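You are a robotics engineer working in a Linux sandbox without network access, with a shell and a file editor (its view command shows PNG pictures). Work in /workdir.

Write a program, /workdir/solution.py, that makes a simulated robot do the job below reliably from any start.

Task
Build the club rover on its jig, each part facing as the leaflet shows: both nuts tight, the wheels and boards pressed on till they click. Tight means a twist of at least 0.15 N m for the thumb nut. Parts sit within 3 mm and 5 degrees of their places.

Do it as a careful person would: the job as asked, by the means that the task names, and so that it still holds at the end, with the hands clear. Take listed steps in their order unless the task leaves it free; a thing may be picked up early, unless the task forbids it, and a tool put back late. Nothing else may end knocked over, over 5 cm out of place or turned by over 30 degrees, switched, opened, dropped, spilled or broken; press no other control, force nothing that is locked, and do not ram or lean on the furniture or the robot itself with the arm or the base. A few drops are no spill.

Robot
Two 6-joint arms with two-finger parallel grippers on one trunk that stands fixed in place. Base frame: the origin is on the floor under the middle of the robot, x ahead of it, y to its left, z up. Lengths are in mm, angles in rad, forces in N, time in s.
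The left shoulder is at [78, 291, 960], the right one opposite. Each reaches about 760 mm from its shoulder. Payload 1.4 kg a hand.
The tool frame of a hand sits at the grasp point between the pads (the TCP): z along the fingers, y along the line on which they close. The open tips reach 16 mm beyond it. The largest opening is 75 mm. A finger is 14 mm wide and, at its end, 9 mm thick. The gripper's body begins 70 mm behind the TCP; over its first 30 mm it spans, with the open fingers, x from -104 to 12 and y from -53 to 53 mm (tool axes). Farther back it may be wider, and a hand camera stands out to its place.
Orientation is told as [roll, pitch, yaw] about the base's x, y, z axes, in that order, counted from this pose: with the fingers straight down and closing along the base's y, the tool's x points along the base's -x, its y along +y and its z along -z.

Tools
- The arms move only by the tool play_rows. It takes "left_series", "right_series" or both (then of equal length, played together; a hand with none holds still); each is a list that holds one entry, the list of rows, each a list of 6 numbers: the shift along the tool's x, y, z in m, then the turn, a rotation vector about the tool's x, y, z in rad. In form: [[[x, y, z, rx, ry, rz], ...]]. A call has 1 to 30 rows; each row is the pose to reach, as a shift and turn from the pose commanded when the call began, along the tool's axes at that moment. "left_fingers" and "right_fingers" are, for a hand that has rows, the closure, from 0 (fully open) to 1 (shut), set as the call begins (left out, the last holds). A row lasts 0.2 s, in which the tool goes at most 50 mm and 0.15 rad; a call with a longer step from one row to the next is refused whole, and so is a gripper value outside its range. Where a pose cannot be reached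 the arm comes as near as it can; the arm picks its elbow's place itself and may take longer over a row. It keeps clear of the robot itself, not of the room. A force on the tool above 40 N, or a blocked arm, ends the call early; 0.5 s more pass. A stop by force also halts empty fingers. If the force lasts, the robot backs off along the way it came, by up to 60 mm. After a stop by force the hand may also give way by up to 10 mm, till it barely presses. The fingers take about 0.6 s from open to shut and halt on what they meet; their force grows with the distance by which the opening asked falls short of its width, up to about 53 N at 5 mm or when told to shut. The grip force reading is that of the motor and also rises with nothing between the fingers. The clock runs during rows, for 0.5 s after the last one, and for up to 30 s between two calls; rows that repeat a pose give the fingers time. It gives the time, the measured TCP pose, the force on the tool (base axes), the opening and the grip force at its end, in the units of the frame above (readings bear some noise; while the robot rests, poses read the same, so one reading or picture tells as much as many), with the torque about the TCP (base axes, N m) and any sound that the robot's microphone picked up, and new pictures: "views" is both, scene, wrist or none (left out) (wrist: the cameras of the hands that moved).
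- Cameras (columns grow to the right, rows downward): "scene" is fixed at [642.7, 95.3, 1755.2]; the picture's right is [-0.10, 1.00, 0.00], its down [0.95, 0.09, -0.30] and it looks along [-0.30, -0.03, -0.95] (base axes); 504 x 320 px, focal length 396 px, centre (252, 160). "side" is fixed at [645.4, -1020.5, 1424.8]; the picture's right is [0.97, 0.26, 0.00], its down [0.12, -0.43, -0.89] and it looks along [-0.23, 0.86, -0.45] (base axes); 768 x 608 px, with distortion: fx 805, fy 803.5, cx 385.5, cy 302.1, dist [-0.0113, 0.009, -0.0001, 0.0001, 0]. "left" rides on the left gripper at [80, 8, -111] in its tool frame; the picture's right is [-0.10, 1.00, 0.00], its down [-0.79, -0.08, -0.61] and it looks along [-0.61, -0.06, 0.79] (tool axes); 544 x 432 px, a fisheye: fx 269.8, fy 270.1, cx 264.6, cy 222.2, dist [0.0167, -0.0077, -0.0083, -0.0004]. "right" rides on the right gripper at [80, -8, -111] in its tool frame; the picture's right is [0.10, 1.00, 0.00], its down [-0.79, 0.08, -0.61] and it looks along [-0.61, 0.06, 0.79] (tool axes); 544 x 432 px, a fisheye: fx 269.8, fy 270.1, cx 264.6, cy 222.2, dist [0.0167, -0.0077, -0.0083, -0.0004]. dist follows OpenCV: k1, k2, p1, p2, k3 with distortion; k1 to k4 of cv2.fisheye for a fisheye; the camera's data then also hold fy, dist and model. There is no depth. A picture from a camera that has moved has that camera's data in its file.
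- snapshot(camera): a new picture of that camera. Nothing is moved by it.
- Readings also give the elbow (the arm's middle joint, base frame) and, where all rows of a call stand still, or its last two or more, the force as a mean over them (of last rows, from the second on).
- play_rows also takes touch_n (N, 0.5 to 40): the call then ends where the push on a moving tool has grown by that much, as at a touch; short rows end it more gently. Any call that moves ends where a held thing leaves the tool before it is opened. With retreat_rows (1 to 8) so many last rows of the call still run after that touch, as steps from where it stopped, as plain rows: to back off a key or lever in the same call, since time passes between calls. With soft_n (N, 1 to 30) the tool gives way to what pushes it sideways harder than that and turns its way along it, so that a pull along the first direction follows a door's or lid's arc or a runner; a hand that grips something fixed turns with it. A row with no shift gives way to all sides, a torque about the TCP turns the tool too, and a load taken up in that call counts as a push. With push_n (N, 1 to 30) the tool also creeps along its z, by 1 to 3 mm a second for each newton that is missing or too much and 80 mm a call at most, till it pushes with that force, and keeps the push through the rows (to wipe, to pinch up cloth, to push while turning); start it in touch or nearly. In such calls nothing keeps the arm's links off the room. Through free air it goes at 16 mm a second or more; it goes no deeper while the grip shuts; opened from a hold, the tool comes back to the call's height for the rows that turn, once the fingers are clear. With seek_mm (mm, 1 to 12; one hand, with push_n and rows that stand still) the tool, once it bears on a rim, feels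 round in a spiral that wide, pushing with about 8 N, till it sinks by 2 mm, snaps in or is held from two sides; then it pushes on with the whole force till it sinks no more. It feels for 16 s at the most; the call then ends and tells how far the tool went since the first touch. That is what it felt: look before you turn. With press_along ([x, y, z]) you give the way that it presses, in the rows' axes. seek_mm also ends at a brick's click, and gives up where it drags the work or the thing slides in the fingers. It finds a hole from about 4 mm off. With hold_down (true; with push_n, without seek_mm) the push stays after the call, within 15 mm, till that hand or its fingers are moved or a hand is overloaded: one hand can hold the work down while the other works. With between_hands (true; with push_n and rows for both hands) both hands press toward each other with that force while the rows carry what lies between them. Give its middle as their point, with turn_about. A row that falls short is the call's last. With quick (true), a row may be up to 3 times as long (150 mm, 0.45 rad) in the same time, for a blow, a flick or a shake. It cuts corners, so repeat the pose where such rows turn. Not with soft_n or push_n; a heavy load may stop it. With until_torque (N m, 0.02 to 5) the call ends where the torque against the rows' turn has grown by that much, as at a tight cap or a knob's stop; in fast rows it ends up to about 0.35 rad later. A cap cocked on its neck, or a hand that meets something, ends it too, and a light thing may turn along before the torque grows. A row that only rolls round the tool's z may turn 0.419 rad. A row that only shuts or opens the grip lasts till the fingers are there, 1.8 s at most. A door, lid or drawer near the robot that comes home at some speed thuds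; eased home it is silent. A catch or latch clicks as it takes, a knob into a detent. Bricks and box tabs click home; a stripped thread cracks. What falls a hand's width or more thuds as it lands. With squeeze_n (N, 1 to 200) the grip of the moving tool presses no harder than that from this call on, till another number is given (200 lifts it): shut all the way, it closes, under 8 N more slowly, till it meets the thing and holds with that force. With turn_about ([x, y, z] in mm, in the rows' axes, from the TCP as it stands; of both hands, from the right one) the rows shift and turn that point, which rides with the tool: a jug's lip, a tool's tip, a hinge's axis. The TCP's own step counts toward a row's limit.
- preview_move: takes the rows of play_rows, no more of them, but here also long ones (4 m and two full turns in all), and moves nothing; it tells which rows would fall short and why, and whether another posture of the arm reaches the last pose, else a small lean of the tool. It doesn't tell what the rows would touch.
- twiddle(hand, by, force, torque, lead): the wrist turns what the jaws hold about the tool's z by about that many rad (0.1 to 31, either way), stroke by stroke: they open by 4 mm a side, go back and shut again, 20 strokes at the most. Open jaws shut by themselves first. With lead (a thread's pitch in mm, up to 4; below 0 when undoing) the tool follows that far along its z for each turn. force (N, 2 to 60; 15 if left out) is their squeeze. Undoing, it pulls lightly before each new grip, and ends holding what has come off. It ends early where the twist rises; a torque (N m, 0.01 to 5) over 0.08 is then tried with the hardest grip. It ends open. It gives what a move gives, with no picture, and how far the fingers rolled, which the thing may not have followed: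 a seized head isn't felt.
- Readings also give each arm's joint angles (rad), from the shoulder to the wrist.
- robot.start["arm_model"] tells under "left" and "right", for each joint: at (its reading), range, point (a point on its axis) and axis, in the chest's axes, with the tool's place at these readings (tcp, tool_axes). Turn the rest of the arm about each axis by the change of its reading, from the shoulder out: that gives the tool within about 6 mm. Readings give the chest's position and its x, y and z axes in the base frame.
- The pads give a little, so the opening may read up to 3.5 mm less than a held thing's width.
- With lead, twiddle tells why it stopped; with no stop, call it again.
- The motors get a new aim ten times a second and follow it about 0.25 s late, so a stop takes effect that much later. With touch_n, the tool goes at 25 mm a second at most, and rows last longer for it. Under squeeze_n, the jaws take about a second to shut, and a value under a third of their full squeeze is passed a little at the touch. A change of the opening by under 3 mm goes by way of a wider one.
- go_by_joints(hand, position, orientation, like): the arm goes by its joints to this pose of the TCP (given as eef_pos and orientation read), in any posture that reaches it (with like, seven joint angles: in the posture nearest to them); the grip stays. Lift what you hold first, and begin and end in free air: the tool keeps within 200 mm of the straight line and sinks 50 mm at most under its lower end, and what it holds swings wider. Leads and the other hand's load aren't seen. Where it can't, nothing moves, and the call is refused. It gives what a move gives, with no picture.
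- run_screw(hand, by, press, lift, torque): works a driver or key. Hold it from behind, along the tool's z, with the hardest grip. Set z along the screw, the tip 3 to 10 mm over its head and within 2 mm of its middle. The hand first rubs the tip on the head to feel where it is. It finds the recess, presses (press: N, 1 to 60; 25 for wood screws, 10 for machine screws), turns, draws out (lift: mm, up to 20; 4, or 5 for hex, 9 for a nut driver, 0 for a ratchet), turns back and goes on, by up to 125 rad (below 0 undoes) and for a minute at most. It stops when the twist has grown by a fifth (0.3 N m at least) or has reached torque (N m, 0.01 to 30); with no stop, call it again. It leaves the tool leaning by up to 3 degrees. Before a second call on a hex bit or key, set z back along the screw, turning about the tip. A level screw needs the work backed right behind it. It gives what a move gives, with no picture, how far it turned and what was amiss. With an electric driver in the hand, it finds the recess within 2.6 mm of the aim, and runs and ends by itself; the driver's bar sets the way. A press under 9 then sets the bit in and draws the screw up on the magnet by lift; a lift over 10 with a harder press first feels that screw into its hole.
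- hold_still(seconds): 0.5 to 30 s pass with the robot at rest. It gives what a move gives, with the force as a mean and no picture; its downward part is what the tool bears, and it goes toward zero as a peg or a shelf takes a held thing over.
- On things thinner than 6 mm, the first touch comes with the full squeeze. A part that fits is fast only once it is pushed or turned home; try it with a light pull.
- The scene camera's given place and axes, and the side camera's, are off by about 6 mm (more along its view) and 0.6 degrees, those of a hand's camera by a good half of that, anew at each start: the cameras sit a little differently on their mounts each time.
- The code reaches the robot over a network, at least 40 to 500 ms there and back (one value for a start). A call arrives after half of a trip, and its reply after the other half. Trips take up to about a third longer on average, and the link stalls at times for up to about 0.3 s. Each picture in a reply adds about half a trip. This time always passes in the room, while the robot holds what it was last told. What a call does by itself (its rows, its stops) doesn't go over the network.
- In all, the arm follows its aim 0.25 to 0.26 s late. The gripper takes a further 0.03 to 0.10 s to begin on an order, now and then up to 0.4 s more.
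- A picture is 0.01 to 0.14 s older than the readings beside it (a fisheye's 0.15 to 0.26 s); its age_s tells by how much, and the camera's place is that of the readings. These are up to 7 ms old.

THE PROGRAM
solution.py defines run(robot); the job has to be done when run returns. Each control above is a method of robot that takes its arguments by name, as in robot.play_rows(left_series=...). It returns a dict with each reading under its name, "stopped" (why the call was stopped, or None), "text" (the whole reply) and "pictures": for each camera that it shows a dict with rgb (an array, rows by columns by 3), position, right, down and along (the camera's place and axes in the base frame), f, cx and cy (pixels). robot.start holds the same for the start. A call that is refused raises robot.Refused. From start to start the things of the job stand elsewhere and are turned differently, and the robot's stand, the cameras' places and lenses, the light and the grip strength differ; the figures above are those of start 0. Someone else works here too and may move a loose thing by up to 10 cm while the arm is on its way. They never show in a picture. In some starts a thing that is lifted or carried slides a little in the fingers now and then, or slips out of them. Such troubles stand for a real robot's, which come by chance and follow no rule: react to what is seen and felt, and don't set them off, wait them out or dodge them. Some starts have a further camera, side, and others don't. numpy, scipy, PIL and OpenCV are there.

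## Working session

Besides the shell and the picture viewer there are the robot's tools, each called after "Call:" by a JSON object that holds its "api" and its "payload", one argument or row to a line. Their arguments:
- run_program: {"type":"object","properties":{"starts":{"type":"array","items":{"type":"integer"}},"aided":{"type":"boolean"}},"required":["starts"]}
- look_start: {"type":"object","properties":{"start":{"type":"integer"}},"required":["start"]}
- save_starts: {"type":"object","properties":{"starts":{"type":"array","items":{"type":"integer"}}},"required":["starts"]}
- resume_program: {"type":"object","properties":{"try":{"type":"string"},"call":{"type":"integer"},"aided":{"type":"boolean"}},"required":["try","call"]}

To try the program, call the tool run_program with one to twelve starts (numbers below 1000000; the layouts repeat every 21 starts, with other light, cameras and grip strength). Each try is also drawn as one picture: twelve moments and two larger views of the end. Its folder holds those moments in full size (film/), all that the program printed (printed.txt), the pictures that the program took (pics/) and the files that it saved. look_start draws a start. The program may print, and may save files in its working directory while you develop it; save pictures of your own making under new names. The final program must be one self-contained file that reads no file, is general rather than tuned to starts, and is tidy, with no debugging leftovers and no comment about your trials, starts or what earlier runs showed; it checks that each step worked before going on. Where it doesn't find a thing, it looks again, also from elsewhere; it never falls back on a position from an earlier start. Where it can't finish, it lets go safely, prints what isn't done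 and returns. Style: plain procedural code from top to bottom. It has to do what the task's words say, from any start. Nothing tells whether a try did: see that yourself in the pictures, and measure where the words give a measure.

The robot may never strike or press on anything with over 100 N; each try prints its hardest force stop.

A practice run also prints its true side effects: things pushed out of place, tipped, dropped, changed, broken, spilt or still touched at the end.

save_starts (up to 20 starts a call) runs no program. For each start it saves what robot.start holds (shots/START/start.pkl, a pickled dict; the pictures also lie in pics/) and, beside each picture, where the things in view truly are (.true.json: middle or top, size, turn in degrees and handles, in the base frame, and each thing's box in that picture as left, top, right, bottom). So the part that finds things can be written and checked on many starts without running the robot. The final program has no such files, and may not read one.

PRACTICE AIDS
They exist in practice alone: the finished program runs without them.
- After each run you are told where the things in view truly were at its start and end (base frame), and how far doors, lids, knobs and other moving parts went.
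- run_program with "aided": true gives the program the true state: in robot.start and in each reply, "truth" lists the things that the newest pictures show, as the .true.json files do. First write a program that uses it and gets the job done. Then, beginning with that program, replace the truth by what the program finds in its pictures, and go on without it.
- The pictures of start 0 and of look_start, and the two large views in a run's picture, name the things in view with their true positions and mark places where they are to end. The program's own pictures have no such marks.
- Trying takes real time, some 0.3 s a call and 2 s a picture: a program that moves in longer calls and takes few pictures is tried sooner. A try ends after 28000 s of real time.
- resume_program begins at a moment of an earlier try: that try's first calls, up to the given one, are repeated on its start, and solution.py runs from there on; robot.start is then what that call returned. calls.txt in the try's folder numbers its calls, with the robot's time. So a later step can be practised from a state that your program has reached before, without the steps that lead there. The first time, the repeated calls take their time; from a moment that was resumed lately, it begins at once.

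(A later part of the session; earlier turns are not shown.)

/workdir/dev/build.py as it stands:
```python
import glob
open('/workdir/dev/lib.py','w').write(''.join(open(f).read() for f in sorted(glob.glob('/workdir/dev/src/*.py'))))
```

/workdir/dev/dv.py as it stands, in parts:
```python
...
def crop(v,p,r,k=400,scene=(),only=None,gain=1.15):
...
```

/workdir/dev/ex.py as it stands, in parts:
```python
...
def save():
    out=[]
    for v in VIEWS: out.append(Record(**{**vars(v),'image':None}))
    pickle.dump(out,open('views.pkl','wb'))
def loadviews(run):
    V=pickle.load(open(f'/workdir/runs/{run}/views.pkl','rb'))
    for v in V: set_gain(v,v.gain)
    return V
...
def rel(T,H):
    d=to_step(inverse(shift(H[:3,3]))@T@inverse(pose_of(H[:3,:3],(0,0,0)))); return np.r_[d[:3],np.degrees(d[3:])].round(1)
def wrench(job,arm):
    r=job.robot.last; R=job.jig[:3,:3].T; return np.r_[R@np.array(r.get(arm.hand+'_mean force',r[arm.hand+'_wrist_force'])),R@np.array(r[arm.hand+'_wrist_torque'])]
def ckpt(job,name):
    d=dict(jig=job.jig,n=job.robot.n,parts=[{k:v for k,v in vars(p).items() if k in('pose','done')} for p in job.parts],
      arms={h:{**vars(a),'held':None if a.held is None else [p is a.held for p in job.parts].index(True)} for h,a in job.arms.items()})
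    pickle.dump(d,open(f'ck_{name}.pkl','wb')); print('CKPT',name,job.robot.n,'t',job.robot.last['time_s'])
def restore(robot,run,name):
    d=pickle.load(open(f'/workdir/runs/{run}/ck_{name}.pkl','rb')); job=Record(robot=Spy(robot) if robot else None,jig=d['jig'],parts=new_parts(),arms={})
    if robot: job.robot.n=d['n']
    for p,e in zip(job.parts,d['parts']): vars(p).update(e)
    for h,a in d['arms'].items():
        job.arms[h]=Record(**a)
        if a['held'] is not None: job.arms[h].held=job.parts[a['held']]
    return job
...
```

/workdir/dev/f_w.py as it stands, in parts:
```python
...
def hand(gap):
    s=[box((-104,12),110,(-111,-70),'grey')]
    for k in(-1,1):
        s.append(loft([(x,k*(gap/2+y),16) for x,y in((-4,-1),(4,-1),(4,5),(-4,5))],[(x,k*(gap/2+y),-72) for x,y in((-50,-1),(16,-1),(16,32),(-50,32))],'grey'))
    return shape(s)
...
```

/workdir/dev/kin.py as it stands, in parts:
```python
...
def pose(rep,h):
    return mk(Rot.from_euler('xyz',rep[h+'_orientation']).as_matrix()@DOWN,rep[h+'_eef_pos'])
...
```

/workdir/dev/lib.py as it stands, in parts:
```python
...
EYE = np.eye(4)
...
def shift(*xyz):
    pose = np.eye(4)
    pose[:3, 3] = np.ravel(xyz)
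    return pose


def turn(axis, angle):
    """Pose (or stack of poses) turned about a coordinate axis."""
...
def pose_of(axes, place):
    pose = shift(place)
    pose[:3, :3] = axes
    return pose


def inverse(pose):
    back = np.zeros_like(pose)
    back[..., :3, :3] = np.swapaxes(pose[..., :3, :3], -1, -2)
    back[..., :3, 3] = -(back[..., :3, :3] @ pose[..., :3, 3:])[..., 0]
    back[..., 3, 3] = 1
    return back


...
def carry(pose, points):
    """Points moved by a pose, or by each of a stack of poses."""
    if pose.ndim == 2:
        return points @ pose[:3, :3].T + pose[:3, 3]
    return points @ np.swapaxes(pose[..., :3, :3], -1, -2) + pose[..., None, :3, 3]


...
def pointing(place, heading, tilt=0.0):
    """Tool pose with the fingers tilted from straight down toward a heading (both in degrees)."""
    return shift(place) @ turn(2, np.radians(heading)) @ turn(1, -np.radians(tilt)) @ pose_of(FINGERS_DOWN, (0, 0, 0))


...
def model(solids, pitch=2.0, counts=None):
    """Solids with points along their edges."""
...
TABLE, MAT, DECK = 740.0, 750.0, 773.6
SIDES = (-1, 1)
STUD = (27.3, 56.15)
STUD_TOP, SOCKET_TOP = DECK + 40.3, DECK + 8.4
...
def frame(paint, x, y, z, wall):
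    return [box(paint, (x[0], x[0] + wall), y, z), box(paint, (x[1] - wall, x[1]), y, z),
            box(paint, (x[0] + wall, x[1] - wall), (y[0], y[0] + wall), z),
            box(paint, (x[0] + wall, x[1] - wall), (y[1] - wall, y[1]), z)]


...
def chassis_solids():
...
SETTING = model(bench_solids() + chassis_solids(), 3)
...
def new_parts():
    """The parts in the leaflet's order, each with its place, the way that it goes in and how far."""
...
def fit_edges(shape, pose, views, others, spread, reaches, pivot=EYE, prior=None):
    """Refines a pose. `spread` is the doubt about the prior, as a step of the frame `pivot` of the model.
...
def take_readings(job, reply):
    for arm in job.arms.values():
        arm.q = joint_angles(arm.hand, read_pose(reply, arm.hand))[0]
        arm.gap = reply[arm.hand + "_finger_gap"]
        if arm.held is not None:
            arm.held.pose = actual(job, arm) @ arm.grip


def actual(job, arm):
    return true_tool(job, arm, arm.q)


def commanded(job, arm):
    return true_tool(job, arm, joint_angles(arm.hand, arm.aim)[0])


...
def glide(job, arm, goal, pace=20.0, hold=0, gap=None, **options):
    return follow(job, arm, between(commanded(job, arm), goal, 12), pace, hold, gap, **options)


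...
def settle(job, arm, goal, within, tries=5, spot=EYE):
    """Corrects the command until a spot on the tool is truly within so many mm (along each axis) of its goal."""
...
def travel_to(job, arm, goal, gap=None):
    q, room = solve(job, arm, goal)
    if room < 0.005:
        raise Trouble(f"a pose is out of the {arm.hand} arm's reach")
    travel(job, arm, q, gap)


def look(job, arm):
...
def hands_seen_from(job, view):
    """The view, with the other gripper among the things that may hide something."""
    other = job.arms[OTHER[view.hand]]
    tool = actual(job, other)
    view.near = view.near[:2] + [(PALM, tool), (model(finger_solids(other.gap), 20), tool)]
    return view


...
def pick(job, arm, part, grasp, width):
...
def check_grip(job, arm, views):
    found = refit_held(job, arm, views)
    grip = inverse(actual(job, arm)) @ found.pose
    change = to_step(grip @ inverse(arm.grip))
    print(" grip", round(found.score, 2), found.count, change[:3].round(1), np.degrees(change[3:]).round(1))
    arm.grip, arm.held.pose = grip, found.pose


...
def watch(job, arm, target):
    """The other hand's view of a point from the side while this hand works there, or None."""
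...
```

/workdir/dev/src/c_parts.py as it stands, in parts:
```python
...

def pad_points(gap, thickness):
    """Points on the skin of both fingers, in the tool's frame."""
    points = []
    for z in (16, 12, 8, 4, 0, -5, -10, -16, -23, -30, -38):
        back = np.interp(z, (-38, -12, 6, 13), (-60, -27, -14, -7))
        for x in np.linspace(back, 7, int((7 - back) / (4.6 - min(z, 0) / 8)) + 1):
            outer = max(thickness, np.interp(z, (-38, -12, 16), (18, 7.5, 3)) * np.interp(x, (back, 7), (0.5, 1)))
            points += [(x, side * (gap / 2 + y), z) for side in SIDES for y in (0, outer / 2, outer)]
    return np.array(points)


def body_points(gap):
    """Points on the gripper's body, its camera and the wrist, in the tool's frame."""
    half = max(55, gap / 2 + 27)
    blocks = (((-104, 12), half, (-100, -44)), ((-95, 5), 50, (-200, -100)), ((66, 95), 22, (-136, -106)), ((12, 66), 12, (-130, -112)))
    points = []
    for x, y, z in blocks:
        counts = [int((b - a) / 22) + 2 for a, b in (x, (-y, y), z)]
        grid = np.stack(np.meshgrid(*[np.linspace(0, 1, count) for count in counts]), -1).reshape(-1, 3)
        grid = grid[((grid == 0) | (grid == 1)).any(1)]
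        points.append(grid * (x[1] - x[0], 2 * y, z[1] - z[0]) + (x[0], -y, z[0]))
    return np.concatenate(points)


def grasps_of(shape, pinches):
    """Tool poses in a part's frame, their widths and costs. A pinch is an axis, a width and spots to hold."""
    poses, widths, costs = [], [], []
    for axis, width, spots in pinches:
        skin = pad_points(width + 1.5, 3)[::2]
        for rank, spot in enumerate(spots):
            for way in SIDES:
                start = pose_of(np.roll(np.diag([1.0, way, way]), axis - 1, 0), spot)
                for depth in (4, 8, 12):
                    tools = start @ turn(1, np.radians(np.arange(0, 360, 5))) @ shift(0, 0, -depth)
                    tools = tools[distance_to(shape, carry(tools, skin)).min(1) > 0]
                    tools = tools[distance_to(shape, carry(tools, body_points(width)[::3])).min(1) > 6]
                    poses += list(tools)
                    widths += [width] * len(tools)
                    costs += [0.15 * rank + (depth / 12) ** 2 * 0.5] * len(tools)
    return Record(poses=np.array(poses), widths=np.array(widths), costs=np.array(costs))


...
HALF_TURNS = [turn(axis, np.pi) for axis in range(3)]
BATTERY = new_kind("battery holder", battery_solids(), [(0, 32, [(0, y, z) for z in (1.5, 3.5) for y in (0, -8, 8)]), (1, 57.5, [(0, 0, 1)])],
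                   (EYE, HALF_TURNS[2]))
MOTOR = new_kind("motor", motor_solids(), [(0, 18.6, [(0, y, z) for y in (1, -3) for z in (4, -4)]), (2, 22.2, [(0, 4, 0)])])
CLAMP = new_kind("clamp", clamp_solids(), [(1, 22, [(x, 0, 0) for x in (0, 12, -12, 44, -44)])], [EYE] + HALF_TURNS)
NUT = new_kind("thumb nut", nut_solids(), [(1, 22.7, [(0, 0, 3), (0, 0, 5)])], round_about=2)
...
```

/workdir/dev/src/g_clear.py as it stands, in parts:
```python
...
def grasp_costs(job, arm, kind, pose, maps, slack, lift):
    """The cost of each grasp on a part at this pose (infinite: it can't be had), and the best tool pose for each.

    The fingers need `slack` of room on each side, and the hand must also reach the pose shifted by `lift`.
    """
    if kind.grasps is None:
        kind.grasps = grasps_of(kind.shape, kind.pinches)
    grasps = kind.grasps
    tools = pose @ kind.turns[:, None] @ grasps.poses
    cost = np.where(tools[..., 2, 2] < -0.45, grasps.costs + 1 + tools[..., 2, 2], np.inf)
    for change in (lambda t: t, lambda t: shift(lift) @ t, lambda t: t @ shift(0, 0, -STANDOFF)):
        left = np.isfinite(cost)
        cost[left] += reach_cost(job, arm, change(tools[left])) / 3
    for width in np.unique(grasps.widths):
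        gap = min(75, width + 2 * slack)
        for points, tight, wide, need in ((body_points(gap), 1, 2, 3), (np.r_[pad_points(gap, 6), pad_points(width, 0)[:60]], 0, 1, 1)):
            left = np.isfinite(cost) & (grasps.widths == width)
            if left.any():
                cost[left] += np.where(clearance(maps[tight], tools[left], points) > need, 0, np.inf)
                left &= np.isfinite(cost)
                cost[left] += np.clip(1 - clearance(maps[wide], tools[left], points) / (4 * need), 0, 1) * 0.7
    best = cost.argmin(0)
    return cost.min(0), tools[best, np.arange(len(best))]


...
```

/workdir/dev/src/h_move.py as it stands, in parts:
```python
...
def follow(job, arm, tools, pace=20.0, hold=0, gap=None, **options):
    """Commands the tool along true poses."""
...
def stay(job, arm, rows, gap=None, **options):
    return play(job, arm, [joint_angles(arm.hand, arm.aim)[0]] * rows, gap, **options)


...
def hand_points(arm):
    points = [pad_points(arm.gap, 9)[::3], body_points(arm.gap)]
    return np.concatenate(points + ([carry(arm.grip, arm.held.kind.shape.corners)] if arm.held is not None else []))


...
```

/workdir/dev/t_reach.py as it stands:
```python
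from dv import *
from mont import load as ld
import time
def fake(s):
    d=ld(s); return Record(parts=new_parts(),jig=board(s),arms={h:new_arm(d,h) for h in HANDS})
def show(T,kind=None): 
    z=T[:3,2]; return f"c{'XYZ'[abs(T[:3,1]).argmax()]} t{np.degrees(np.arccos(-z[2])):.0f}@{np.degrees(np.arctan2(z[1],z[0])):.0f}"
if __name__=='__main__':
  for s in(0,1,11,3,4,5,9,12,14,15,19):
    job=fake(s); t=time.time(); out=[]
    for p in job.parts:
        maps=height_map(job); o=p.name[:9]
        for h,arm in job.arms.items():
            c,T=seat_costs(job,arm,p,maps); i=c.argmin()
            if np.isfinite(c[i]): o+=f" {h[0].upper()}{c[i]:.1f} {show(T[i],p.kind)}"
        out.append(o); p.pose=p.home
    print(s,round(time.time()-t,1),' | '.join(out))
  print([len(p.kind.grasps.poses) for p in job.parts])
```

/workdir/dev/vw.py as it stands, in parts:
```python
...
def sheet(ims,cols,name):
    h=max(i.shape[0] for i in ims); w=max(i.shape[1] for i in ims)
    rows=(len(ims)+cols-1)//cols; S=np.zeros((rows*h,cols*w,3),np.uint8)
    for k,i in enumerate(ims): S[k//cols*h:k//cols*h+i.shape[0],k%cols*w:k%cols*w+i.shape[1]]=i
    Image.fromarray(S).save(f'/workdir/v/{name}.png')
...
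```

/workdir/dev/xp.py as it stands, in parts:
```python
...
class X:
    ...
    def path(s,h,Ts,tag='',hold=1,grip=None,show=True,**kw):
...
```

```bash
cd /workdir/dev; export OMP_NUM_THREADS=1 OPENBLAS_NUM_THREADS=1
python3 - <<'E'
from ex import *
V=loadviews('012_start19'); print([(i,v.call,v.hand[0]) for i,v in enumerate(V)])
ims=[]
for i in (8,10,13,15,18,20):
    v=V[i]; ims.append(lab(crop(v,(0,48,800),75,500),i))
sheet(ims,3,'a')
E
```

```text
[(0, 6, 'l'), (1, 8, 'l'), (2, 10, 'l'), (3, 13, 'r'), (4, 15, 'r'), (5, 17, 'r'), (6, 20, 'l'), (7, 27, 'l'), (8, 29, 'r'), (9, 37, 'l'), (10, 38, 'r'), (11, 40, 'l'), (12, 45, 'l'), (13, 47, 'r'), (14, 55, 'l'), (15, 56, 'r'), (16, 59, 'l'), (17, 65, 'l'), (18, 67, 'r'), (19, 77, 'l'), (20, 78, 'r'), (21, 80, 'l'), (22, 86, 'l'), (23, 88, 'r'), (24, 100, 'l'), (25, 101, 'r')]
```

View /workdir/v/a.png

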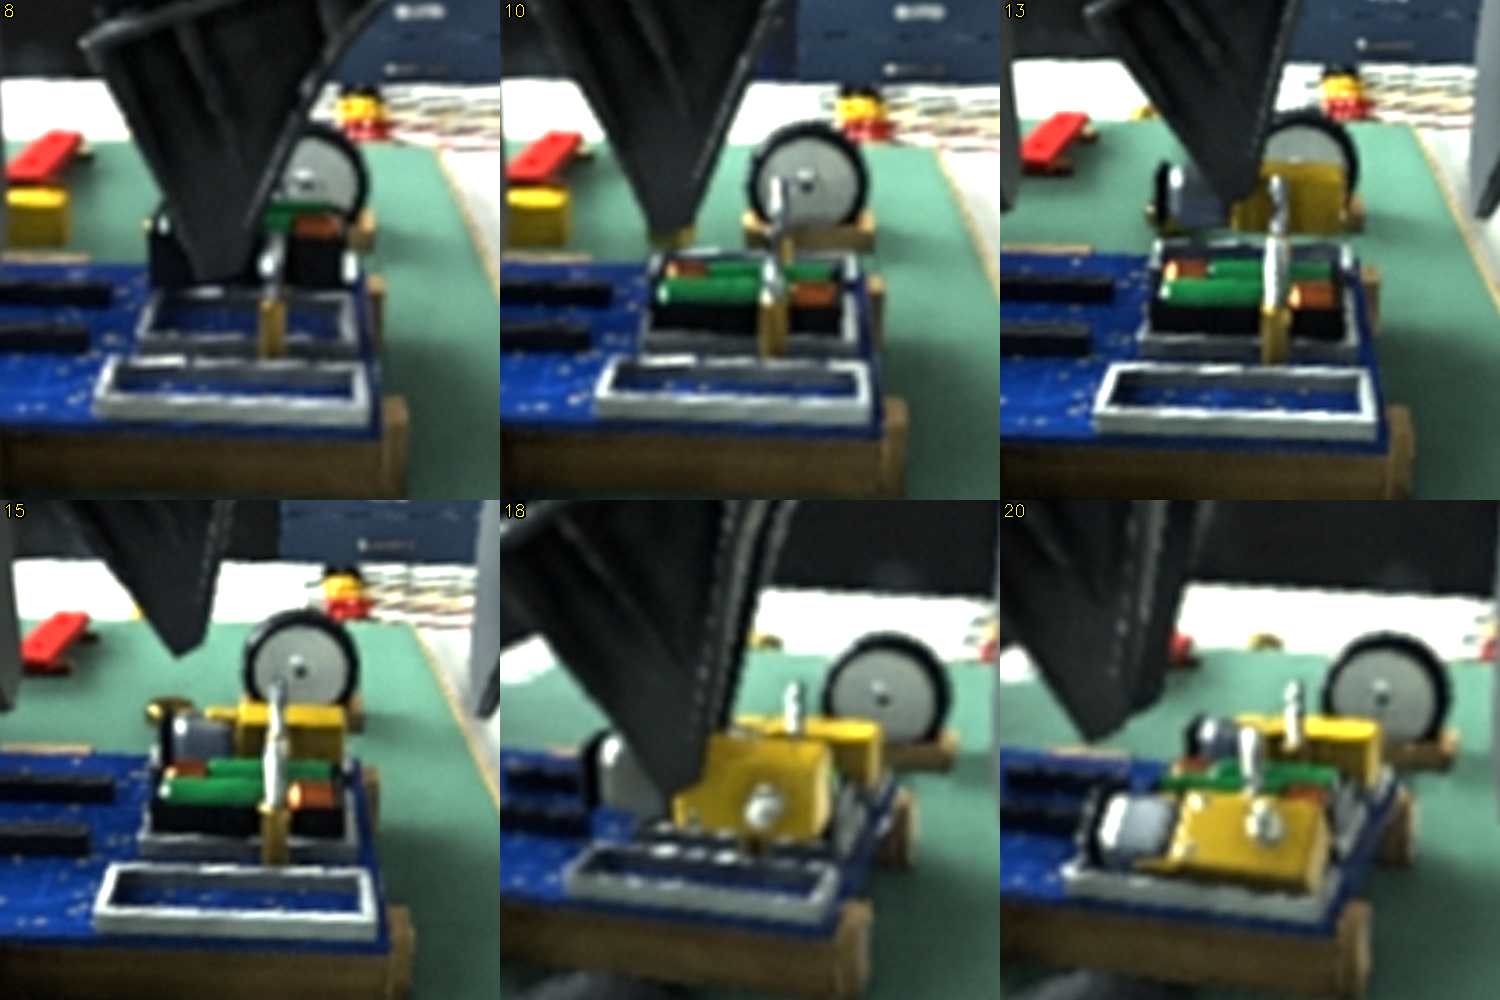

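```bash
cd /workdir/dev; export OMP_NUM_THREADS=1 OPENBLAS_NUM_THREADS=1
python3 - <<'E'
from ex import *
P=new_parts()
for run,items in(('012_start19',((7,0,(-1.9,.4,17.2)),(12,1,(-.4,.2,6.3)),(17,2,(-.1,.4,6.3)))),('012_start11',((7,0,(.1,-.8,6)),(12,1,(1,2.5,24.5)),(17,2,(-1,-1.3,6.3))))):
    V=loadviews(run)
    for i,k,r in items:
        v=V[i]; pose=v.parts[k][1]; grip=inverse(v.tool)@pose
        seat=pose_of(np.round(pose[:3,:3]),P[k].home[:3,3]+r+(0,0,2)); T=seat@inverse(grip)
        tips=carry(T,np.array([[7,0,16],[-7,0,16]]))-(0,0,DECK)
        st=carry(inverse(T),np.array([[s*STUD[0],STUD[1],STUD_TOP] for s in SIDES]+[[s*STUD[0],STUD[1],DECK+22.4] for s in SIDES])); st[:,1]=abs(st[:,1])-v.gap/2
        print(run,k,'tips',tips.round(1).tolist(),'studs',st[st[:,1]<25].round(1).tolist(),'cam',(T@inverse(v.tool)@v.pose)[:3,3].round()-(0,0,DECK))
V=loadviews('012_start19'); ims=[]
for i,p in((10,(46,46,778)),(15,(46,20,778)),(9,(0,20,778)),(14,(-30,20,778)),(20,(46,46,785)),(19,(46,46,785))):
    ims.append(lab(crop(V[i],p,42,500,[(SETTING,EYE)] if i in(10,15,9,14) else []),i))
sheet(ims,3,'a')
E
```

```text
012_start19 0 tips [[-2.9, 35.1, 22.4], [-2.9, 48.3, 27.2]] studs [[-18.9, 9.0, 6.5], [-18.9, 14.8, 6.3], [-12.8, 8.9, 23.3], [-12.7, 14.9, 23.1]] cam [ -9.  -72.  117.4]
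012_start19 1 tips [[-46.8, 38.1, 17.8], [-46.8, 50.2, 24.8]] studs [[-19.8, 10.8, 5.5], [-10.9, 10.7, 21.0]] cam [-53.  -84.   93.4]
012_start19 2 tips [[46.7, 39.6, 18.1], [46.7, 51.7, 25.2]] studs [[-18.5, 10.5, 5.2], [-9.4, 10.5, 20.7]] cam [ 40.  -83.   92.4]
012_start11 0 tips [[2.6, 33.8, 12.8], [2.6, 45.2, 20.9]] studs [[-27.0, 14.7, 6.5], [-27.3, 9.3, 6.7], [-16.7, 14.7, 21.1], [-16.9, 9.3, 21.2]] cam [ -6.  -98.   70.4]
012_start11 1 tips [[-47.1, 42.1, 36.1], [-47.1, 54.3, 43.1]] studs [[-7.2, 10.9, 19.3], [1.8, 10.9, 34.8]] cam [-55.  -83.  106.4]
012_start11 2 tips [[45.5, 35.5, 17.3], [45.4, 47.6, 24.3]] studs [[-22.4, 9.2, 6.4], [-13.5, 9.2, 21.9]] cam [ 54.  -93.   90.4]
```

View /workdir/v/a.png

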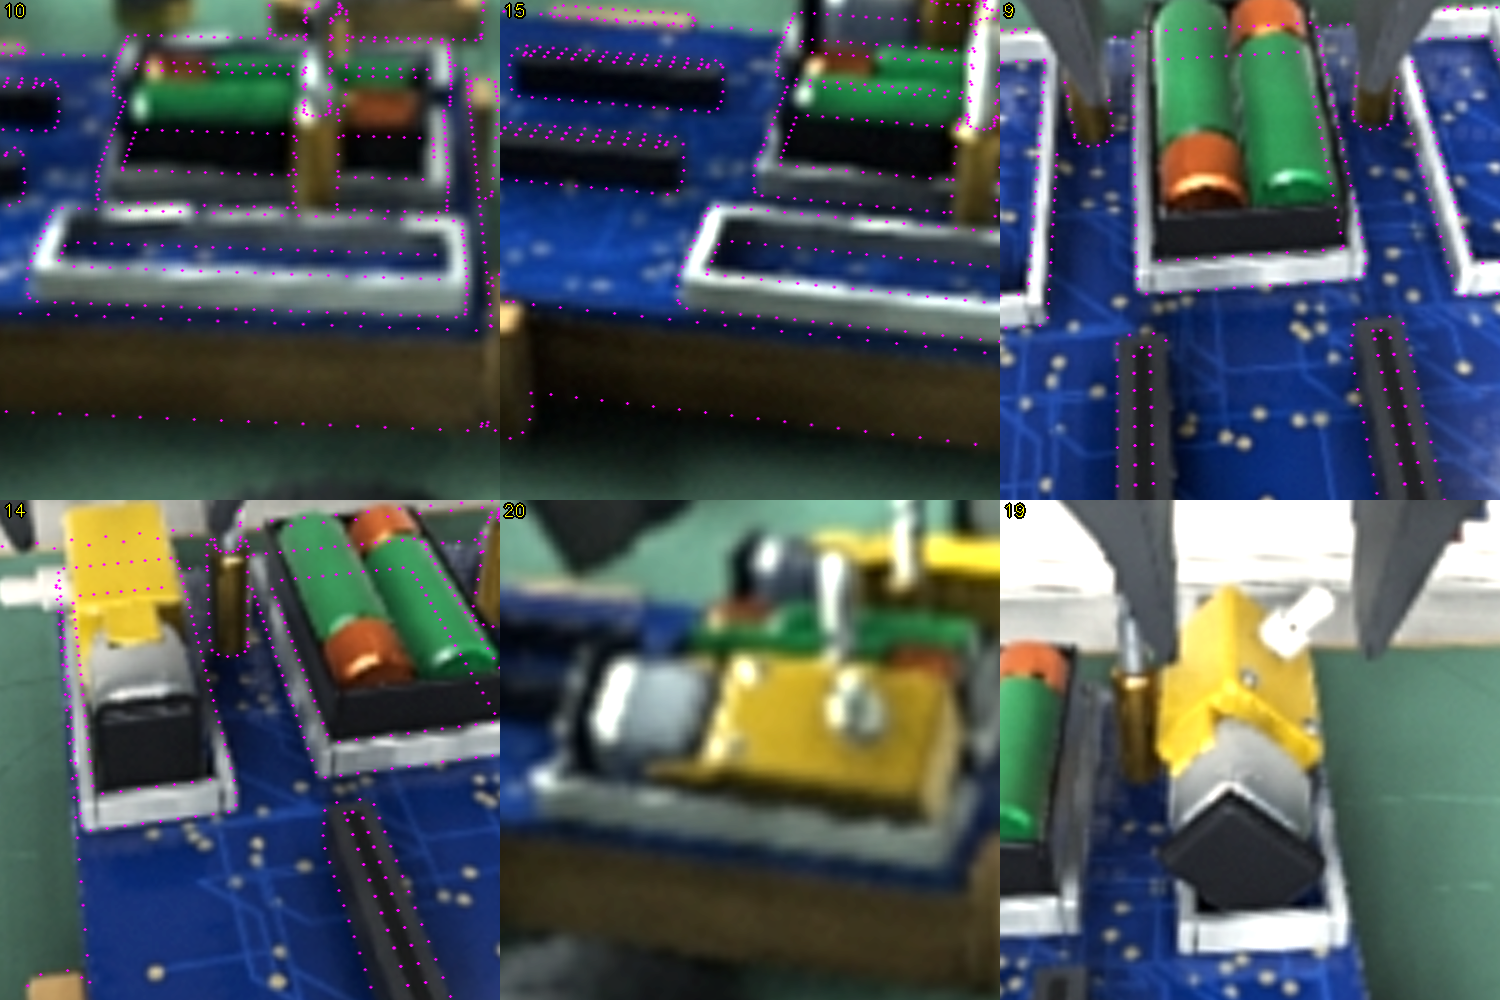

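```bash
cd /workdir/dev; cat > ../solution.py <<'E'
import sys; sys.path.insert(0,'/workdir/dev')
from ex import *
def run(robot):
  try:
    job=restore(robot,'012_start19','0'); arm=job.arms['left']; job.robot.loud=False
    top=np.array([STUD[0],STUD[1],STUD_TOP]); R=pointing((0,0,0),90,0); gap=20
    sg=np.sign(R[0,1])*-1
    def at(x,y,z): return shift(top)@R@shift(-x,-sg*(gap/2+y),-z)
    travel_to(job,arm,at(0,4,35),gap); look(job,arm)
    for x,y in [(0,4),(-11,4),(-15,4),(-26,4),(-31,4),(-36,4),(-45,4),(11,4),(0,12.5),(0,14.5),(0,17),(0,20),(-20,12.5),(-20,14.5),(-20,17),(-20,21),(-20,-4),(0,-4)]:
        glide(job,arm,at(x,y,24),20); settle(job,arm,at(x,y,24),(.7,.7,3),2); out=[]
        for k in range(5):
            glide(job,arm,shift(0,0,-8.5)@commanded(job,arm),8); p=carry(inverse(actual(job,arm)),top); 
            if actual(job,arm)[2,3]-commanded(job,arm)[2,3]>6: break
        print((x,y),np.round([p[0],sg*p[1]-arm.gap/2,p[2]],1),k,round(float(actual(job,arm)[2,3]-commanded(job,arm)[2,3]),1))
        glide(job,arm,at(x,y,24),20)
    job.robot.loud=True
    part=job.parts[4]; part.home=shift(-STUD[0],STUD[1],STUD_TOP+7); T=pointing(part.pose[:3,3]+(0,0,11),90,0); part.pose=shift(part.pose[:3,3]); G=inverse(part.pose)@T
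    pick(job,arm,part,G,22.7)
    at=lambda h: shift(0,0,h)@part.home@inverse(arm.grip)
    travel_to(job,arm,at(12)); v=look(job,arm); check_grip(job,arm,[v]); w=watch(job,arm,part.pose[:3,3]); check_grip(job,arm,[v,w]); ckpt(job,'n0')
    glide(job,arm,at(3),10); print(' settled',settle(job,arm,at(3),(.4,.4,1.5)),rel(part.pose,part.home))
    for k in range(4):
        glide(job,arm,shift(0,0,-3)@commanded(job,arm),6); print(rel(part.pose,part.home),wrench(job,arm))
    other=job.arms['right']; look(job,other); ckpt(job,'n1')
    for k in range(4):
        r=job.robot.twiddle(hand='left',by=6.28,lead=1.0); take_readings(job,r); print('tool',rel(actual(job,arm)@arm.grip,part.home),r['time_s'],arm.gap); look(job,other)
  finally: save()
E
```

```text
(no output)
```

Call:
{"api": "resume_program", "payload": {
  "try": "012_start19",
  "call": 18
}}

```text
start 19: the program ran to its end; ended at 329 s after 171 calls; force stops 0; side effects: none; picture: runs/013_start19/film.png
truly, at the start (base frame, mm): battery holder middle [569.0, 185.0, 760.0], turned -67.0 degrees; gear motor middle [351.0, 336.0, 761.0], turned 80.0 degrees; gear motor middle [351.0, 23.0, 761.0], turned 99.0 degrees; motor clamp middle [346.0, 440.0, 762.0], turned -90.0 degrees; thumb nut middle [430.0, 324.0, 757.0], turned 31.0 degrees; thumb nut middle [384.0, 550.0, 749.0], turned 176.0 degrees; drive wheel middle [490.0, 340.0, 778.0], turned 180.0 degrees; drive wheel middle [490.0, 20.0, 778.0], turned 0.0 degrees; controller board middle [486.0, -80.0, 772.0], turned -90.0 degrees; line sensor middle [311.0, -178.0, 762.0], turned 133.0 degrees; sonar module middle [612.0, -113.0, 748.0], turned 102.0 degrees; rover chassis middle [425.0, 180.0, 787.0], turned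 -90.0 degrees; green work board middle [416.0, 180.0, 757.0], turned -90.0 degrees; knurled nut middle [519.0, -245.0, 757.0], turned 180.0 degrees; rover leaflet middle [712.0, 201.0, 873.0], turned -90.0 degrees
truly, at the end (base frame, mm): battery holder middle [569.0, 185.0, 760.0], turned -67.0 degrees; gear motor middle [351.0, 336.0, 761.0], turned 79.0 degrees; gear motor middle [351.0, 23.0, 761.0], turned 100.0 degrees; motor clamp middle [346.0, 440.0, 762.0], turned -90.0 degrees; thumb nut middle [430.0, 324.0, 757.0], turned 31.0 degrees; thumb nut middle [482.0, 207.0, 816.0], turned 61.0 degrees; drive wheel middle [490.0, 340.0, 778.0], turned 180.0 degrees; drive wheel middle [490.0, 20.0, 778.0], turned 0.0 degrees; controller board middle [486.0, -80.0, 772.0], turned -90.0 degrees; line sensor middle [311.0, -178.0, 762.0], turned 133.0 degrees; sonar module middle [612.0, -113.0, 748.0], turned 102.0 degrees; rover chassis middle [426.0, 180.0, 787.0], turned -90.0 degrees; green work board middle [416.0, 180.0, 757.0], turned -90.0 degrees; rover leaflet middle [712.0, 201.0, 873.0], turned -90.0 degrees; knurled nut middle [519.0, -245.0, 757.0], turned 180.0 degrees; red banana plug middle [520.0, 560.0, 746.0], turned 94.0 degrees
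(0, 4) [ 2.9  4.7 17. ] 1 13.4
(-11, 4) [-9.5  5.6 17.4] 1 6.4
(-15, 4) [-14.6   5.8   4.8] 3 11.6
(-26, 4) [-23.6   5.7   4.9] 3 11.3
(-31, 4) [-28.6   5.3   5.1] 3 11.7
(-36, 4) [-35.8   4.1 -12.6] 4 2.8
(-45, 4) [-42.3   5.2  -9.6] 4 3.0
(11, 4) [ 12.2   4.1 -16.4] 4 4.4
(0, 12.5) [ 1.5 13.8 -2.4] 4 13.6
(0, 14.5) [ 0.2 14.7 -9.8] 4 7.8
(0, 17) [  0.1  19.  -11.9] 4 4.1
(0, 20) [  1.1  20.9 -14.1] 4 4.9
(-20, 12.5) [-18.1  12.2 -12.8] 4 5.7
(-20, 14.5) [-20.4  15.9 -12.5] 4 5.2
(-20, 17) [-18.9  18.3 -11.6] 4 5.2
(-20, 21) [-19.9  21.1 -14.4] 4 4.4
(-20, -4) [-17.7  -2.9 -11.4] 4 5.3
(0, -4) [ 1.2 -4.5 -2.1] 3 11.4
pick left thumb nut left 0.55 [-1.1  0.1 -0.5]
 gap 22.8 22.7
 grip 0.4 89 [-1.5 -0.1  1.3] [ 0.4 -1.2  0.2]
 grip 0.39 160 [ 0.3  0.7 -1.8] [0.1 0.5 0.1]
CKPT n0 174 t 199.6
 settled True [ 0.3  0.4  3.6  0.1  0.1 -0. ]
[ 1.1  1.   3.6  0.2  0.1 -0. ] [ 1.95 11.09  2.1  -0.1  -0.05 -0.08]
[0.1 0.9 2.8 0.2 0.1 0.1] [-0.59  1.8   3.7  -0.   -0.12  0.02]
[-0.1  1.   2.6  0.2  0.1  0.1] [ 0.42  4.9   4.4   0.02 -0.11 -0.  ]
[-0.2  1.   2.4  0.2  0.1  0.1] [ 1.32  5.69  5.6   0.05 -0.11  0.04]
CKPT n1 181 t 205.3
   >> 182 ['fingers rolled: 1.972', 'strokes: 5']
tool [   1.4   -3.7  -24.6   -2.4   -1.2 -134.7] 269.3 74.9
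   >> 184 ['fingers rolled: 0.052', 'strokes: 3', 'stopped: the arm has no room for the strokes']
tool [   5.9   -8.1  -31.6   -3.5   -1.7 -135.5] 303.4 22.1
   >> 186 ['fingers rolled: 0.0', 'strokes: 1', 'stopped: the grip shut on nothing']
tool [  13.3  -16.3  -37.7   -3.5   -2.5 -136.7] 326.7 0.0
   >> 188 ['fingers rolled: 0.0', 'strokes: 0', 'stopped: the jaws are shut, and hold nothing']
tool [  13.3  -16.4  -37.8   -3.5   -2.5 -136.7] 329.1 0.0
```

```bash
cd /workdir/dev; export OMP_NUM_THREADS=1 OPENBLAS_NUM_THREADS=1
python3 - <<'E'
from ex import *
V=loadviews('013_start19'); print([(i,v.call,v.hand[0]) for i,v in enumerate(V)])
ims=[]
for i in (2,3,4,5,6,8):
    v=V[i]; ims.append(lab(crop(v,(-27.3,56,820),35,500,[(model(chassis_solids()[-4:],1),EYE)]),i))
sheet(ims,3,'a')
E
tail -22 ../runs/013_start19/calls.txt
```

```text
[(0, 20, 'l'), (1, 165, 'l'), (2, 172, 'l'), (3, 174, 'r'), (4, 181, 'r'), (5, 183, 'r'), (6, 185, 'r'), (7, 187, 'r'), (8, 189, 'r')]
168 188.6 s play_rows
169 190.0 s play_rows
170 191.5 s play_rows
171 194.5 s play_rows
172 194.6 s snapshot
173 199.6 s play_rows
174 199.7 s snapshot
175 201.1 s play_rows
176 201.9 s play_rows
177 202.8 s play_rows
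178 203.6 s play_rows
179 204.5 s play_rows
180 205.3 s play_rows
181 205.4 s snapshot
182 269.3 s twiddle
183 269.4 s snapshot
184 303.4 s twiddle
185 303.5 s snapshot
186 326.7 s twiddle
187 326.8 s snapshot
188 329.1 s twiddle
189 329.2 s snapshot
```

View /workdir/v/a.png

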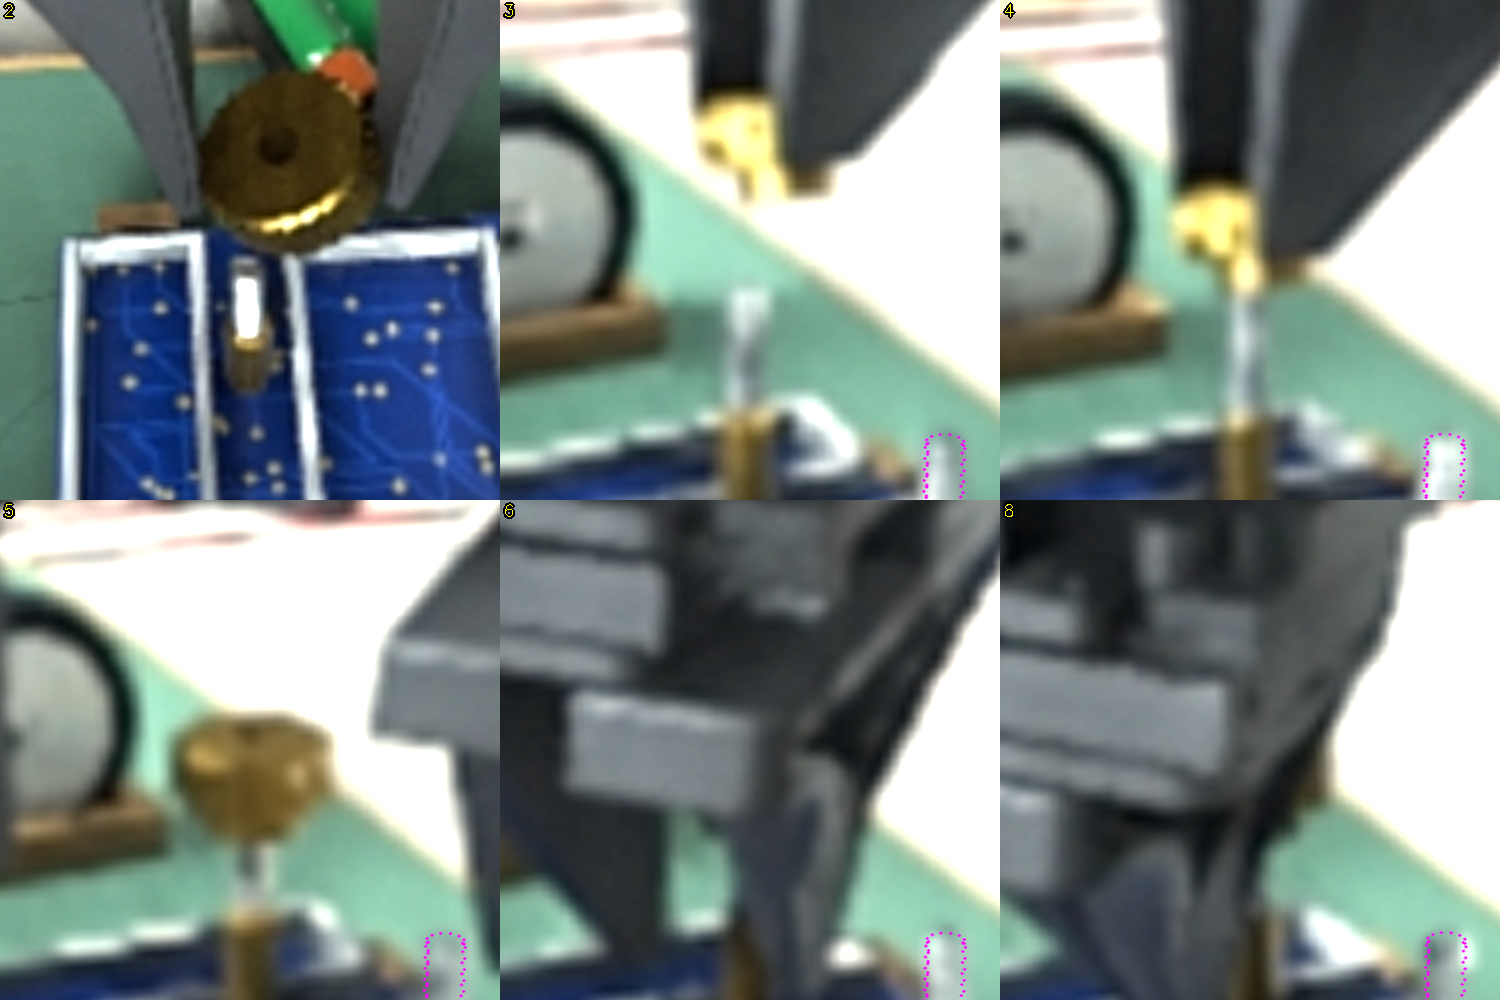

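```bash
cd /workdir/dev; export OMP_NUM_THREADS=1 OPENBLAS_NUM_THREADS=1
python3 - <<'E'
p='src/c_parts.py'; s=open(p).read()
a=s.index('def pad_points'); b=s.index('def body_points')
s=s[:a]+'''def pad_points(gap, outside=True):
    """Points on the bulk of both fingers, or on their inner faces alone, in the tool's frame."""
    points = []
    for z, back, thick in ((16, -7, 9), (11, -7, 9), (5.5, -28, 10), (0, -28, 10), (-6, -28, 10), (-12, -60, 14), (-21, -60, 17), (-30, -60, 20), (-39, -60, 22)):
        for x in np.linspace(back, 7, int((7 - back) / (4.6 - min(z, 0) / 8)) + 1):
            points += [(x, side * (gap / 2 + y * thick), z) for side in SIDES for y in ((0, 0.5, 1) if outside else (0,))]
    return np.array(points)


'''+s[b:]
s=s.replace("skin = pad_points(width + 1.5, 3)[::2]","skin = np.r_[pad_points(width + 1.5, False), pad_points(width + 9, False)]")
s=s.replace("[(0, y, z) for z in (1.5, 3.5) for y in (0, -8, 8)]","[(0, y, z) for y in (0, -10, 10, -17, 17) for z in (1.5, 3.5)]")
s=s.replace("[(0, 18.6, [(0, y, z) for y in (1, -3) for z in (4, -4)]), (2, 22.2, [(0, 4, 0)])]","[(0, 18.8, [(0, y, z) for y in (0, -8, -15) for z in (3, -3)]), (2, 22.2, [(0, 4, 0)])]")
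s=s.replace("costs += [0.15 * rank","costs += [0.5 * rank / len(spots)")
open(p,'w').write(s)
p='src/g_clear.py'; s=open(p).read()
s=s.replace("np.r_[pad_points(gap, 6), pad_points(width, 0)[:60]]","np.r_[pad_points(gap), pad_points(width, False)[:30]]")
open(p,'w').write(s)
p='src/h_move.py'; s=open(p).read()
s=s.replace("pad_points(arm.gap, 9)[::3]","pad_points(arm.gap)[::4]")
open(p,'w').write(s)
E
python3 build.py; python3 t_reach.py
cat > ../solution.py <<'E'
import sys; sys.path.insert(0,'/workdir/dev')
from ex import *
def run(robot):
  try:
    job=restore(robot,'012_start19','0'); arm=job.arms['left']; other=job.arms['right']
    part=job.parts[5]; part.home=shift(-STUD[0],STUD[1],STUD_TOP+7); T=pointing(part.pose[:3,3]+(0,0,13),90,0); part.pose=shift(part.pose[:3,3]); G=inverse(part.pose)@T
    pick(job,arm,part,G,22.7)
    at=lambda h,a=0: shift(0,0,h)@part.home@turn(2,np.radians(a))@inverse(arm.grip)
    travel_to(job,arm,at(12)); v=look(job,arm); check_grip(job,arm,[v]); w=watch(job,arm,part.pose[:3,3]); check_grip(job,arm,[v,w]); ckpt(job,'n0')
    glide(job,arm,at(4),10); print(' settled',settle(job,arm,at(4),(.4,.4,1.5)),rel(part.pose,part.home))
    for k in range(4):
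        glide(job,arm,shift(0,0,-3)@commanded(job,arm),6); print(rel(part.pose,part.home),wrench(job,arm))
    def height():
        vs=[look(job,arm),hands_seen_from(job,look(job,other))]
        f=fit_edges(NUT.shape,shift(part.home[0,3],part.home[1,3],z[0]),vs,[(SETTING,EYE)],(.5,.5,3,.02,.02,.001),(6,3,2)); z[0]=f.pose[2,3]
        return round(f.score,2),rel(f.pose,part.home)
    z=[part.pose[2,3]]; print(height()); ckpt(job,'n1')
    h=part.pose[2,3]-part.home[2,3]
    follow(job,arm,[at(h-4,a) for a in np.linspace(0,-150,30)],44); print('turned',rel(part.pose,part.home),wrench(job,arm)); arm.held=None
    for k in range(8):
        h=z[0]-part.home[2,3]
        follow(job,arm,[at(h,a) for a in np.linspace(-150,30,30)],44,gap=32); print(k,height(),job.robot.last['time_s']); h=z[0]-part.home[2,3]
        settle(job,arm,at(h,30),1,2); stay(job,arm,2,0)
        follow(job,arm,[at(h,a) for a in np.linspace(30,-150,30)],44,until_torque=.3); print('  turned',rel(actual(job,arm)@arm.grip,part.home),wrench(job,arm),arm.gap); 
        if arm.lost: break
        stay(job,arm,2,32)
  finally: save()
E
```

```text
0 11.9 battery h L0.8 cY t0@0 R1.6 cX t55@90 | left moto L1.1 cX t25@90 R1.5 cX t55@90 | right mot L1.0 cX t20@90 R1.4 cX t40@90 | clamp L0.3 cY t10@0 | left thum L0.6 cX t0@0 R1.2 cX t50@90 | right thu L0.6 cY t15@30 R1.2 cX t50@90 | left whee L0.6 cY t42@-17 R1.3 cZ t45@90 | right whe L0.4 cY t15@-0 R1.2 cY t45@97 | controlle L0.6 cX t5@90 R1.0 cX t30@90 | line sens L0.5 cY t10@0 R0.6 cY t5@0 | sonar L0.2 cX t5@90 R0.3 cX t40@90
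1 2.7 battery h L0.9 cY t0@180 R1.7 cX t55@90 | left moto L1.3 cX t35@90 R2.0 cX t60@90 | right mot L1.2 cX t35@90 R1.3 cX t35@90 | clamp L0.4 cY t10@0 R0.9 cY t60@180 | left thum L0.6 cX t15@75 R1.2 cX t50@135 | right thu L0.7 cX t20@60 R1.1 cX t40@135 | left whee L0.3 cY t10@180 | right whe L0.5 cY t18@56 R1.0 cY t50@180 | controlle L0.6 cX t10@90 R1.3 cX t40@90 | line sens L0.4 cY t5@0 R0.7 cY t20@180 | sonar L0.1 cX t10@90 R0.4 cX t40@90
11 1.6 battery h L1.5 cX t35@90 R1.4 cX t35@90 | left moto L1.3 cX t35@90 R1.4 cX t35@90 | right mot L1.4 cX t55@90 R1.2 cX t35@90 | clamp L1.1 cY t60@0 R1.0 cY t60@180 | left thum L1.1 cX t35@60 R1.1 cX t35@120 | right thu L1.1 cX t45@60 R1.0 cX t30@120 | left whee L0.7 cY t18@56 R2.0 cX t50@90 | right whe R0.6 cY t18@124 | controlle L0.9 cX t25@90 R0.8 cX t20@90 | line sens L0.6 cY t10@0 R0.5 cY t5@180 | sonar L0.3 cX t40@90 R0.3 cX t10@90
3 2.6 battery h L1.4 cX t35@90 R0.9 cX t10@90 | left moto L1.3 cX t35@90 | right mot L1.2 cX t35@90 R0.9 cX t0@-90 | clamp R0.4 cY t25@180 | left thum L1.1 cX t40@105 R0.9 cY t25@165 | right thu L1.1 cX t35@90 R0.7 cY t20@165 | left whee L0.8 cY t30@100 R1.9 cY t42@-163 | right whe L0.6 cY t30@90 R0.5 cY t42@-163 | controlle L0.8 cX t20@90 R0.7 cX t10@90 | line sens L0.5 cY t5@180 R0.5 cY t10@180 | sonar L0.2 cX t10@90 R0.3 cX t5@90
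4 3.6 battery h L1.4 cX t35@90 R0.8 cX t10@90 | left moto L1.3 cX t35@90 R0.9 cX t0@-27 | right mot L1.2 cX t35@90 R0.8 cX t0@-90 | clamp L2.0 cY t8@90 R0.3 cY t15@180 | left thum L0.9 cX t25@90 R0.7 cY t15@165 | right thu L0.8 cX t25@90 R0.6 cX t0@0 | left whee L0.5 cY t30@90 R0.8 cY t20@180 | right whe L0.5 cY t30@100 R0.6 cY t42@-163 | controlle L0.6 cX t10@90 R0.6 cX t5@90 | line sens L0.5 cY t5@180 R0.5 cY t5@180 | sonar L0.2 cX t10@90 R0.2 cX t0@-90
5 2.2 battery h L1.8 cX t60@90 R1.4 cX t35@90 | left moto L1.5 cX t55@90 R1.3 cX t35@90 | right mot R1.2 cX t35@90 | clamp L2.6 cY t60@2 R1.0 cY t25@180 | left thum L1.2 cX t50@60 R0.9 cX t25@105 | right thu L1.4 cY t55@45 R0.8 cX t25@105 | left whee L1.1 cY t56@10 R0.6 cY t30@100 | right whe R0.5 cY t16@109 | controlle L1.4 cX t45@90 R0.6 cX t15@90 | line sens L0.8 cY t50@0 R0.4 cY t5@180 | sonar L0.5 cX t40@90 R0.2 cX t10@90
9 1.8 battery h L1.4 cX t35@90 R1.6 cX t55@90 | left moto L1.3 cX t35@90 R1.8 cX t55@90 | right mot L1.2 cX t35@90 R1.4 cX t35@90 | clamp L1.0 cY t55@0 R1.8 cY t60@178 | left thum L0.9 cX t25@75 R1.3 cX t50@135 | right thu L1.0 cX t30@60 R1.2 cX t45@120 | left whee L0.5 cY t18@56 | right whe L0.8 cY t30@80 R1.2 cY t31@109 | controlle L0.7 cX t15@90 R1.2 cX t35@90 | line sens L0.5 cY t5@0 R0.7 cY t15@180 | sonar L0.2 cX t10@90 R0.4 cX t40@90
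12 2.3 battery h L1.6 cX t55@90 R1.4 cX t35@90 | left moto L1.4 cX t35@90 R1.3 cX t35@90 | right mot L1.6 cX t55@90 R1.2 cX t35@90 | clamp L1.5 cY t60@0 R1.0 cY t55@180 | left thum L1.1 cX t45@60 R1.0 cX t30@120 | right thu L1.2 cX t50@60 R0.9 cX t25@105 | left whee L1.0 cY t56@10 R1.2 cY t30@100 | right whe R0.5 cY t18@124 | controlle L1.1 cX t35@90 R0.7 cX t15@90 | line sens L0.7 cY t15@0 R0.5 cY t5@180 | sonar L0.4 cX t40@90 R0.2 cX t10@90
14 2.1 battery h L1.4 cX t35@90 R1.6 cX t35@90 | left moto L1.3 cX t35@90 R1.5 cX t55@90 | right mot L1.3 cX t35@90 R1.2 cX t35@90 | clamp L1.0 cY t60@-0 R1.1 cY t60@180 | left thum L0.9 cX t30@60 R1.2 cX t45@120 | right thu L1.1 cX t35@60 R1.1 cX t35@120 | left whee L0.6 cY t18@56 | right whe L1.6 cY t45@90 R0.8 cY t18@124 | controlle L0.8 cX t15@90 R1.0 cX t25@90 | line sens L0.5 cY t10@0 R0.5 cY t10@180 | sonar L0.2 cX t10@90 R0.3 cX t40@90
15 2.0 battery h L0.9 cX t10@90 R1.6 cX t55@90 | left moto L1.1 cX t20@90 R1.5 cX t40@90 | right mot L2.4 cX t60@90 R1.4 cX t55@90 | clamp L0.4 cY t25@0 | left thum L0.7 cY t20@30 R1.2 cX t50@90 | right thu L0.9 cY t25@30 R1.2 cX t50@75 | left whee L0.5 cY t42@-17 R1.2 cZ t45@83 | right whe L2.2 cY t35@0 R1.4 cY t45@90 | controlle L0.7 cX t10@90 R1.0 cX t30@90 | line sens L0.6 cY t10@0 R0.6 cY t5@0 | sonar L0.2 cX t5@90 R0.3 cX t40@90
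19 2.7 battery h L0.8 cY t0@0 R1.8 cX t55@90 | left moto L1.3 cX t35@90 | right mot L1.2 cX t35@90 R1.4 cX t40@90 | clamp L0.3 cY t5@-0 R0.8 cY t55@180 | left thum L0.6 cY t0@0 R1.2 cX t50@135 | right thu L0.6 cY t0@0 R1.1 cX t40@135 | left whee L0.2 cY t10@180 | right whe L0.2 cY t10@0 R0.7 cY t40@180 | controlle L0.6 cX t5@90 R1.4 cX t45@90 | line sens L0.4 cY t5@0 R0.7 cY t20@180 | sonar L0.1 cX t5@90 R0.5 cX t40@90
[4692, 2372, 2372, 1856, 864, 864, 1242, 1242, 1296, 1990, 1700]
```

Call:
{"api": "resume_program", "payload": {
  "try": "012_start19",
  "call": 18
}}

```text
start 19: the program crashed; ended at 40 s after 4 calls; force stops 0; side effects: rv wheel l is still touched; picture: runs/014_start19/film.png
truly, at the start (base frame, mm): battery holder middle [569.0, 185.0, 760.0], turned -67.0 degrees; gear motor middle [351.0, 336.0, 761.0], turned 80.0 degrees; gear motor middle [351.0, 23.0, 761.0], turned 99.0 degrees; motor clamp middle [346.0, 440.0, 762.0], turned -90.0 degrees; thumb nut middle [430.0, 324.0, 757.0], turned 31.0 degrees; thumb nut middle [384.0, 550.0, 749.0], turned 176.0 degrees; drive wheel middle [490.0, 340.0, 778.0], turned 180.0 degrees; drive wheel middle [490.0, 20.0, 778.0], turned 0.0 degrees; controller board middle [486.0, -80.0, 772.0], turned -90.0 degrees; line sensor middle [311.0, -178.0, 762.0], turned 133.0 degrees; sonar module middle [612.0, -113.0, 748.0], turned 102.0 degrees; rover chassis middle [425.0, 180.0, 787.0], turned -90.0 degrees; green work board middle [416.0, 180.0, 757.0], turned -90.0 degrees; knurled nut middle [519.0, -245.0, 757.0], turned 180.0 degrees; rover leaflet middle [712.0, 201.0, 873.0], turned -90.0 degrees
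truly, at the end (base frame, mm): battery holder middle [569.0, 185.0, 760.0], turned -67.0 degrees; gear motor middle [351.0, 336.0, 761.0], turned 67.0 degrees; gear motor middle [351.0, 23.0, 761.0], turned 116.0 degrees; motor clamp middle [346.0, 440.0, 762.0], turned -90.0 degrees; thumb nut middle [430.0, 324.0, 757.0], turned 31.0 degrees; thumb nut middle [384.0, 550.0, 749.0], turned 176.0 degrees; drive wheel middle [491.0, 339.0, 778.0], turned -76.0 degrees; drive wheel middle [490.0, 20.0, 778.0], turned 0.0 degrees; controller board middle [486.0, -80.0, 772.0], turned -90.0 degrees; line sensor middle [311.0, -178.0, 762.0], turned 133.0 degrees; sonar module middle [612.0, -113.0, 748.0], turned 102.0 degrees; rover chassis middle [425.0, 180.0, 787.0], turned -90.0 degrees; green work board middle [416.0, 180.0, 757.0], turned -90.0 degrees; red banana plug middle [520.0, 560.0, 746.0], turned 94.0 degrees; red banana plug middle [520.0, 600.0, 746.0], turned 117.0 degrees; rover leaflet middle [712.0, 201.0, 873.0], turned -90.0 degrees
pick right thumb nut left 0.7 [-0.1  0.1 -0.3]
 gap 0.0 22.7
Traceback (most recent call last):
  File "solution.py", line 7, in run
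    pick(job,arm,part,G,22.7)
    ~~~~^^^^^^^^^^^^^^^^^^^^^
  File "/workdir/dev/lib.py", line 1107, in pick
    raise Trouble(f"the {part.name} is not between the fingers")
lib.Trouble: the right thumb nut is not between the fingers
```

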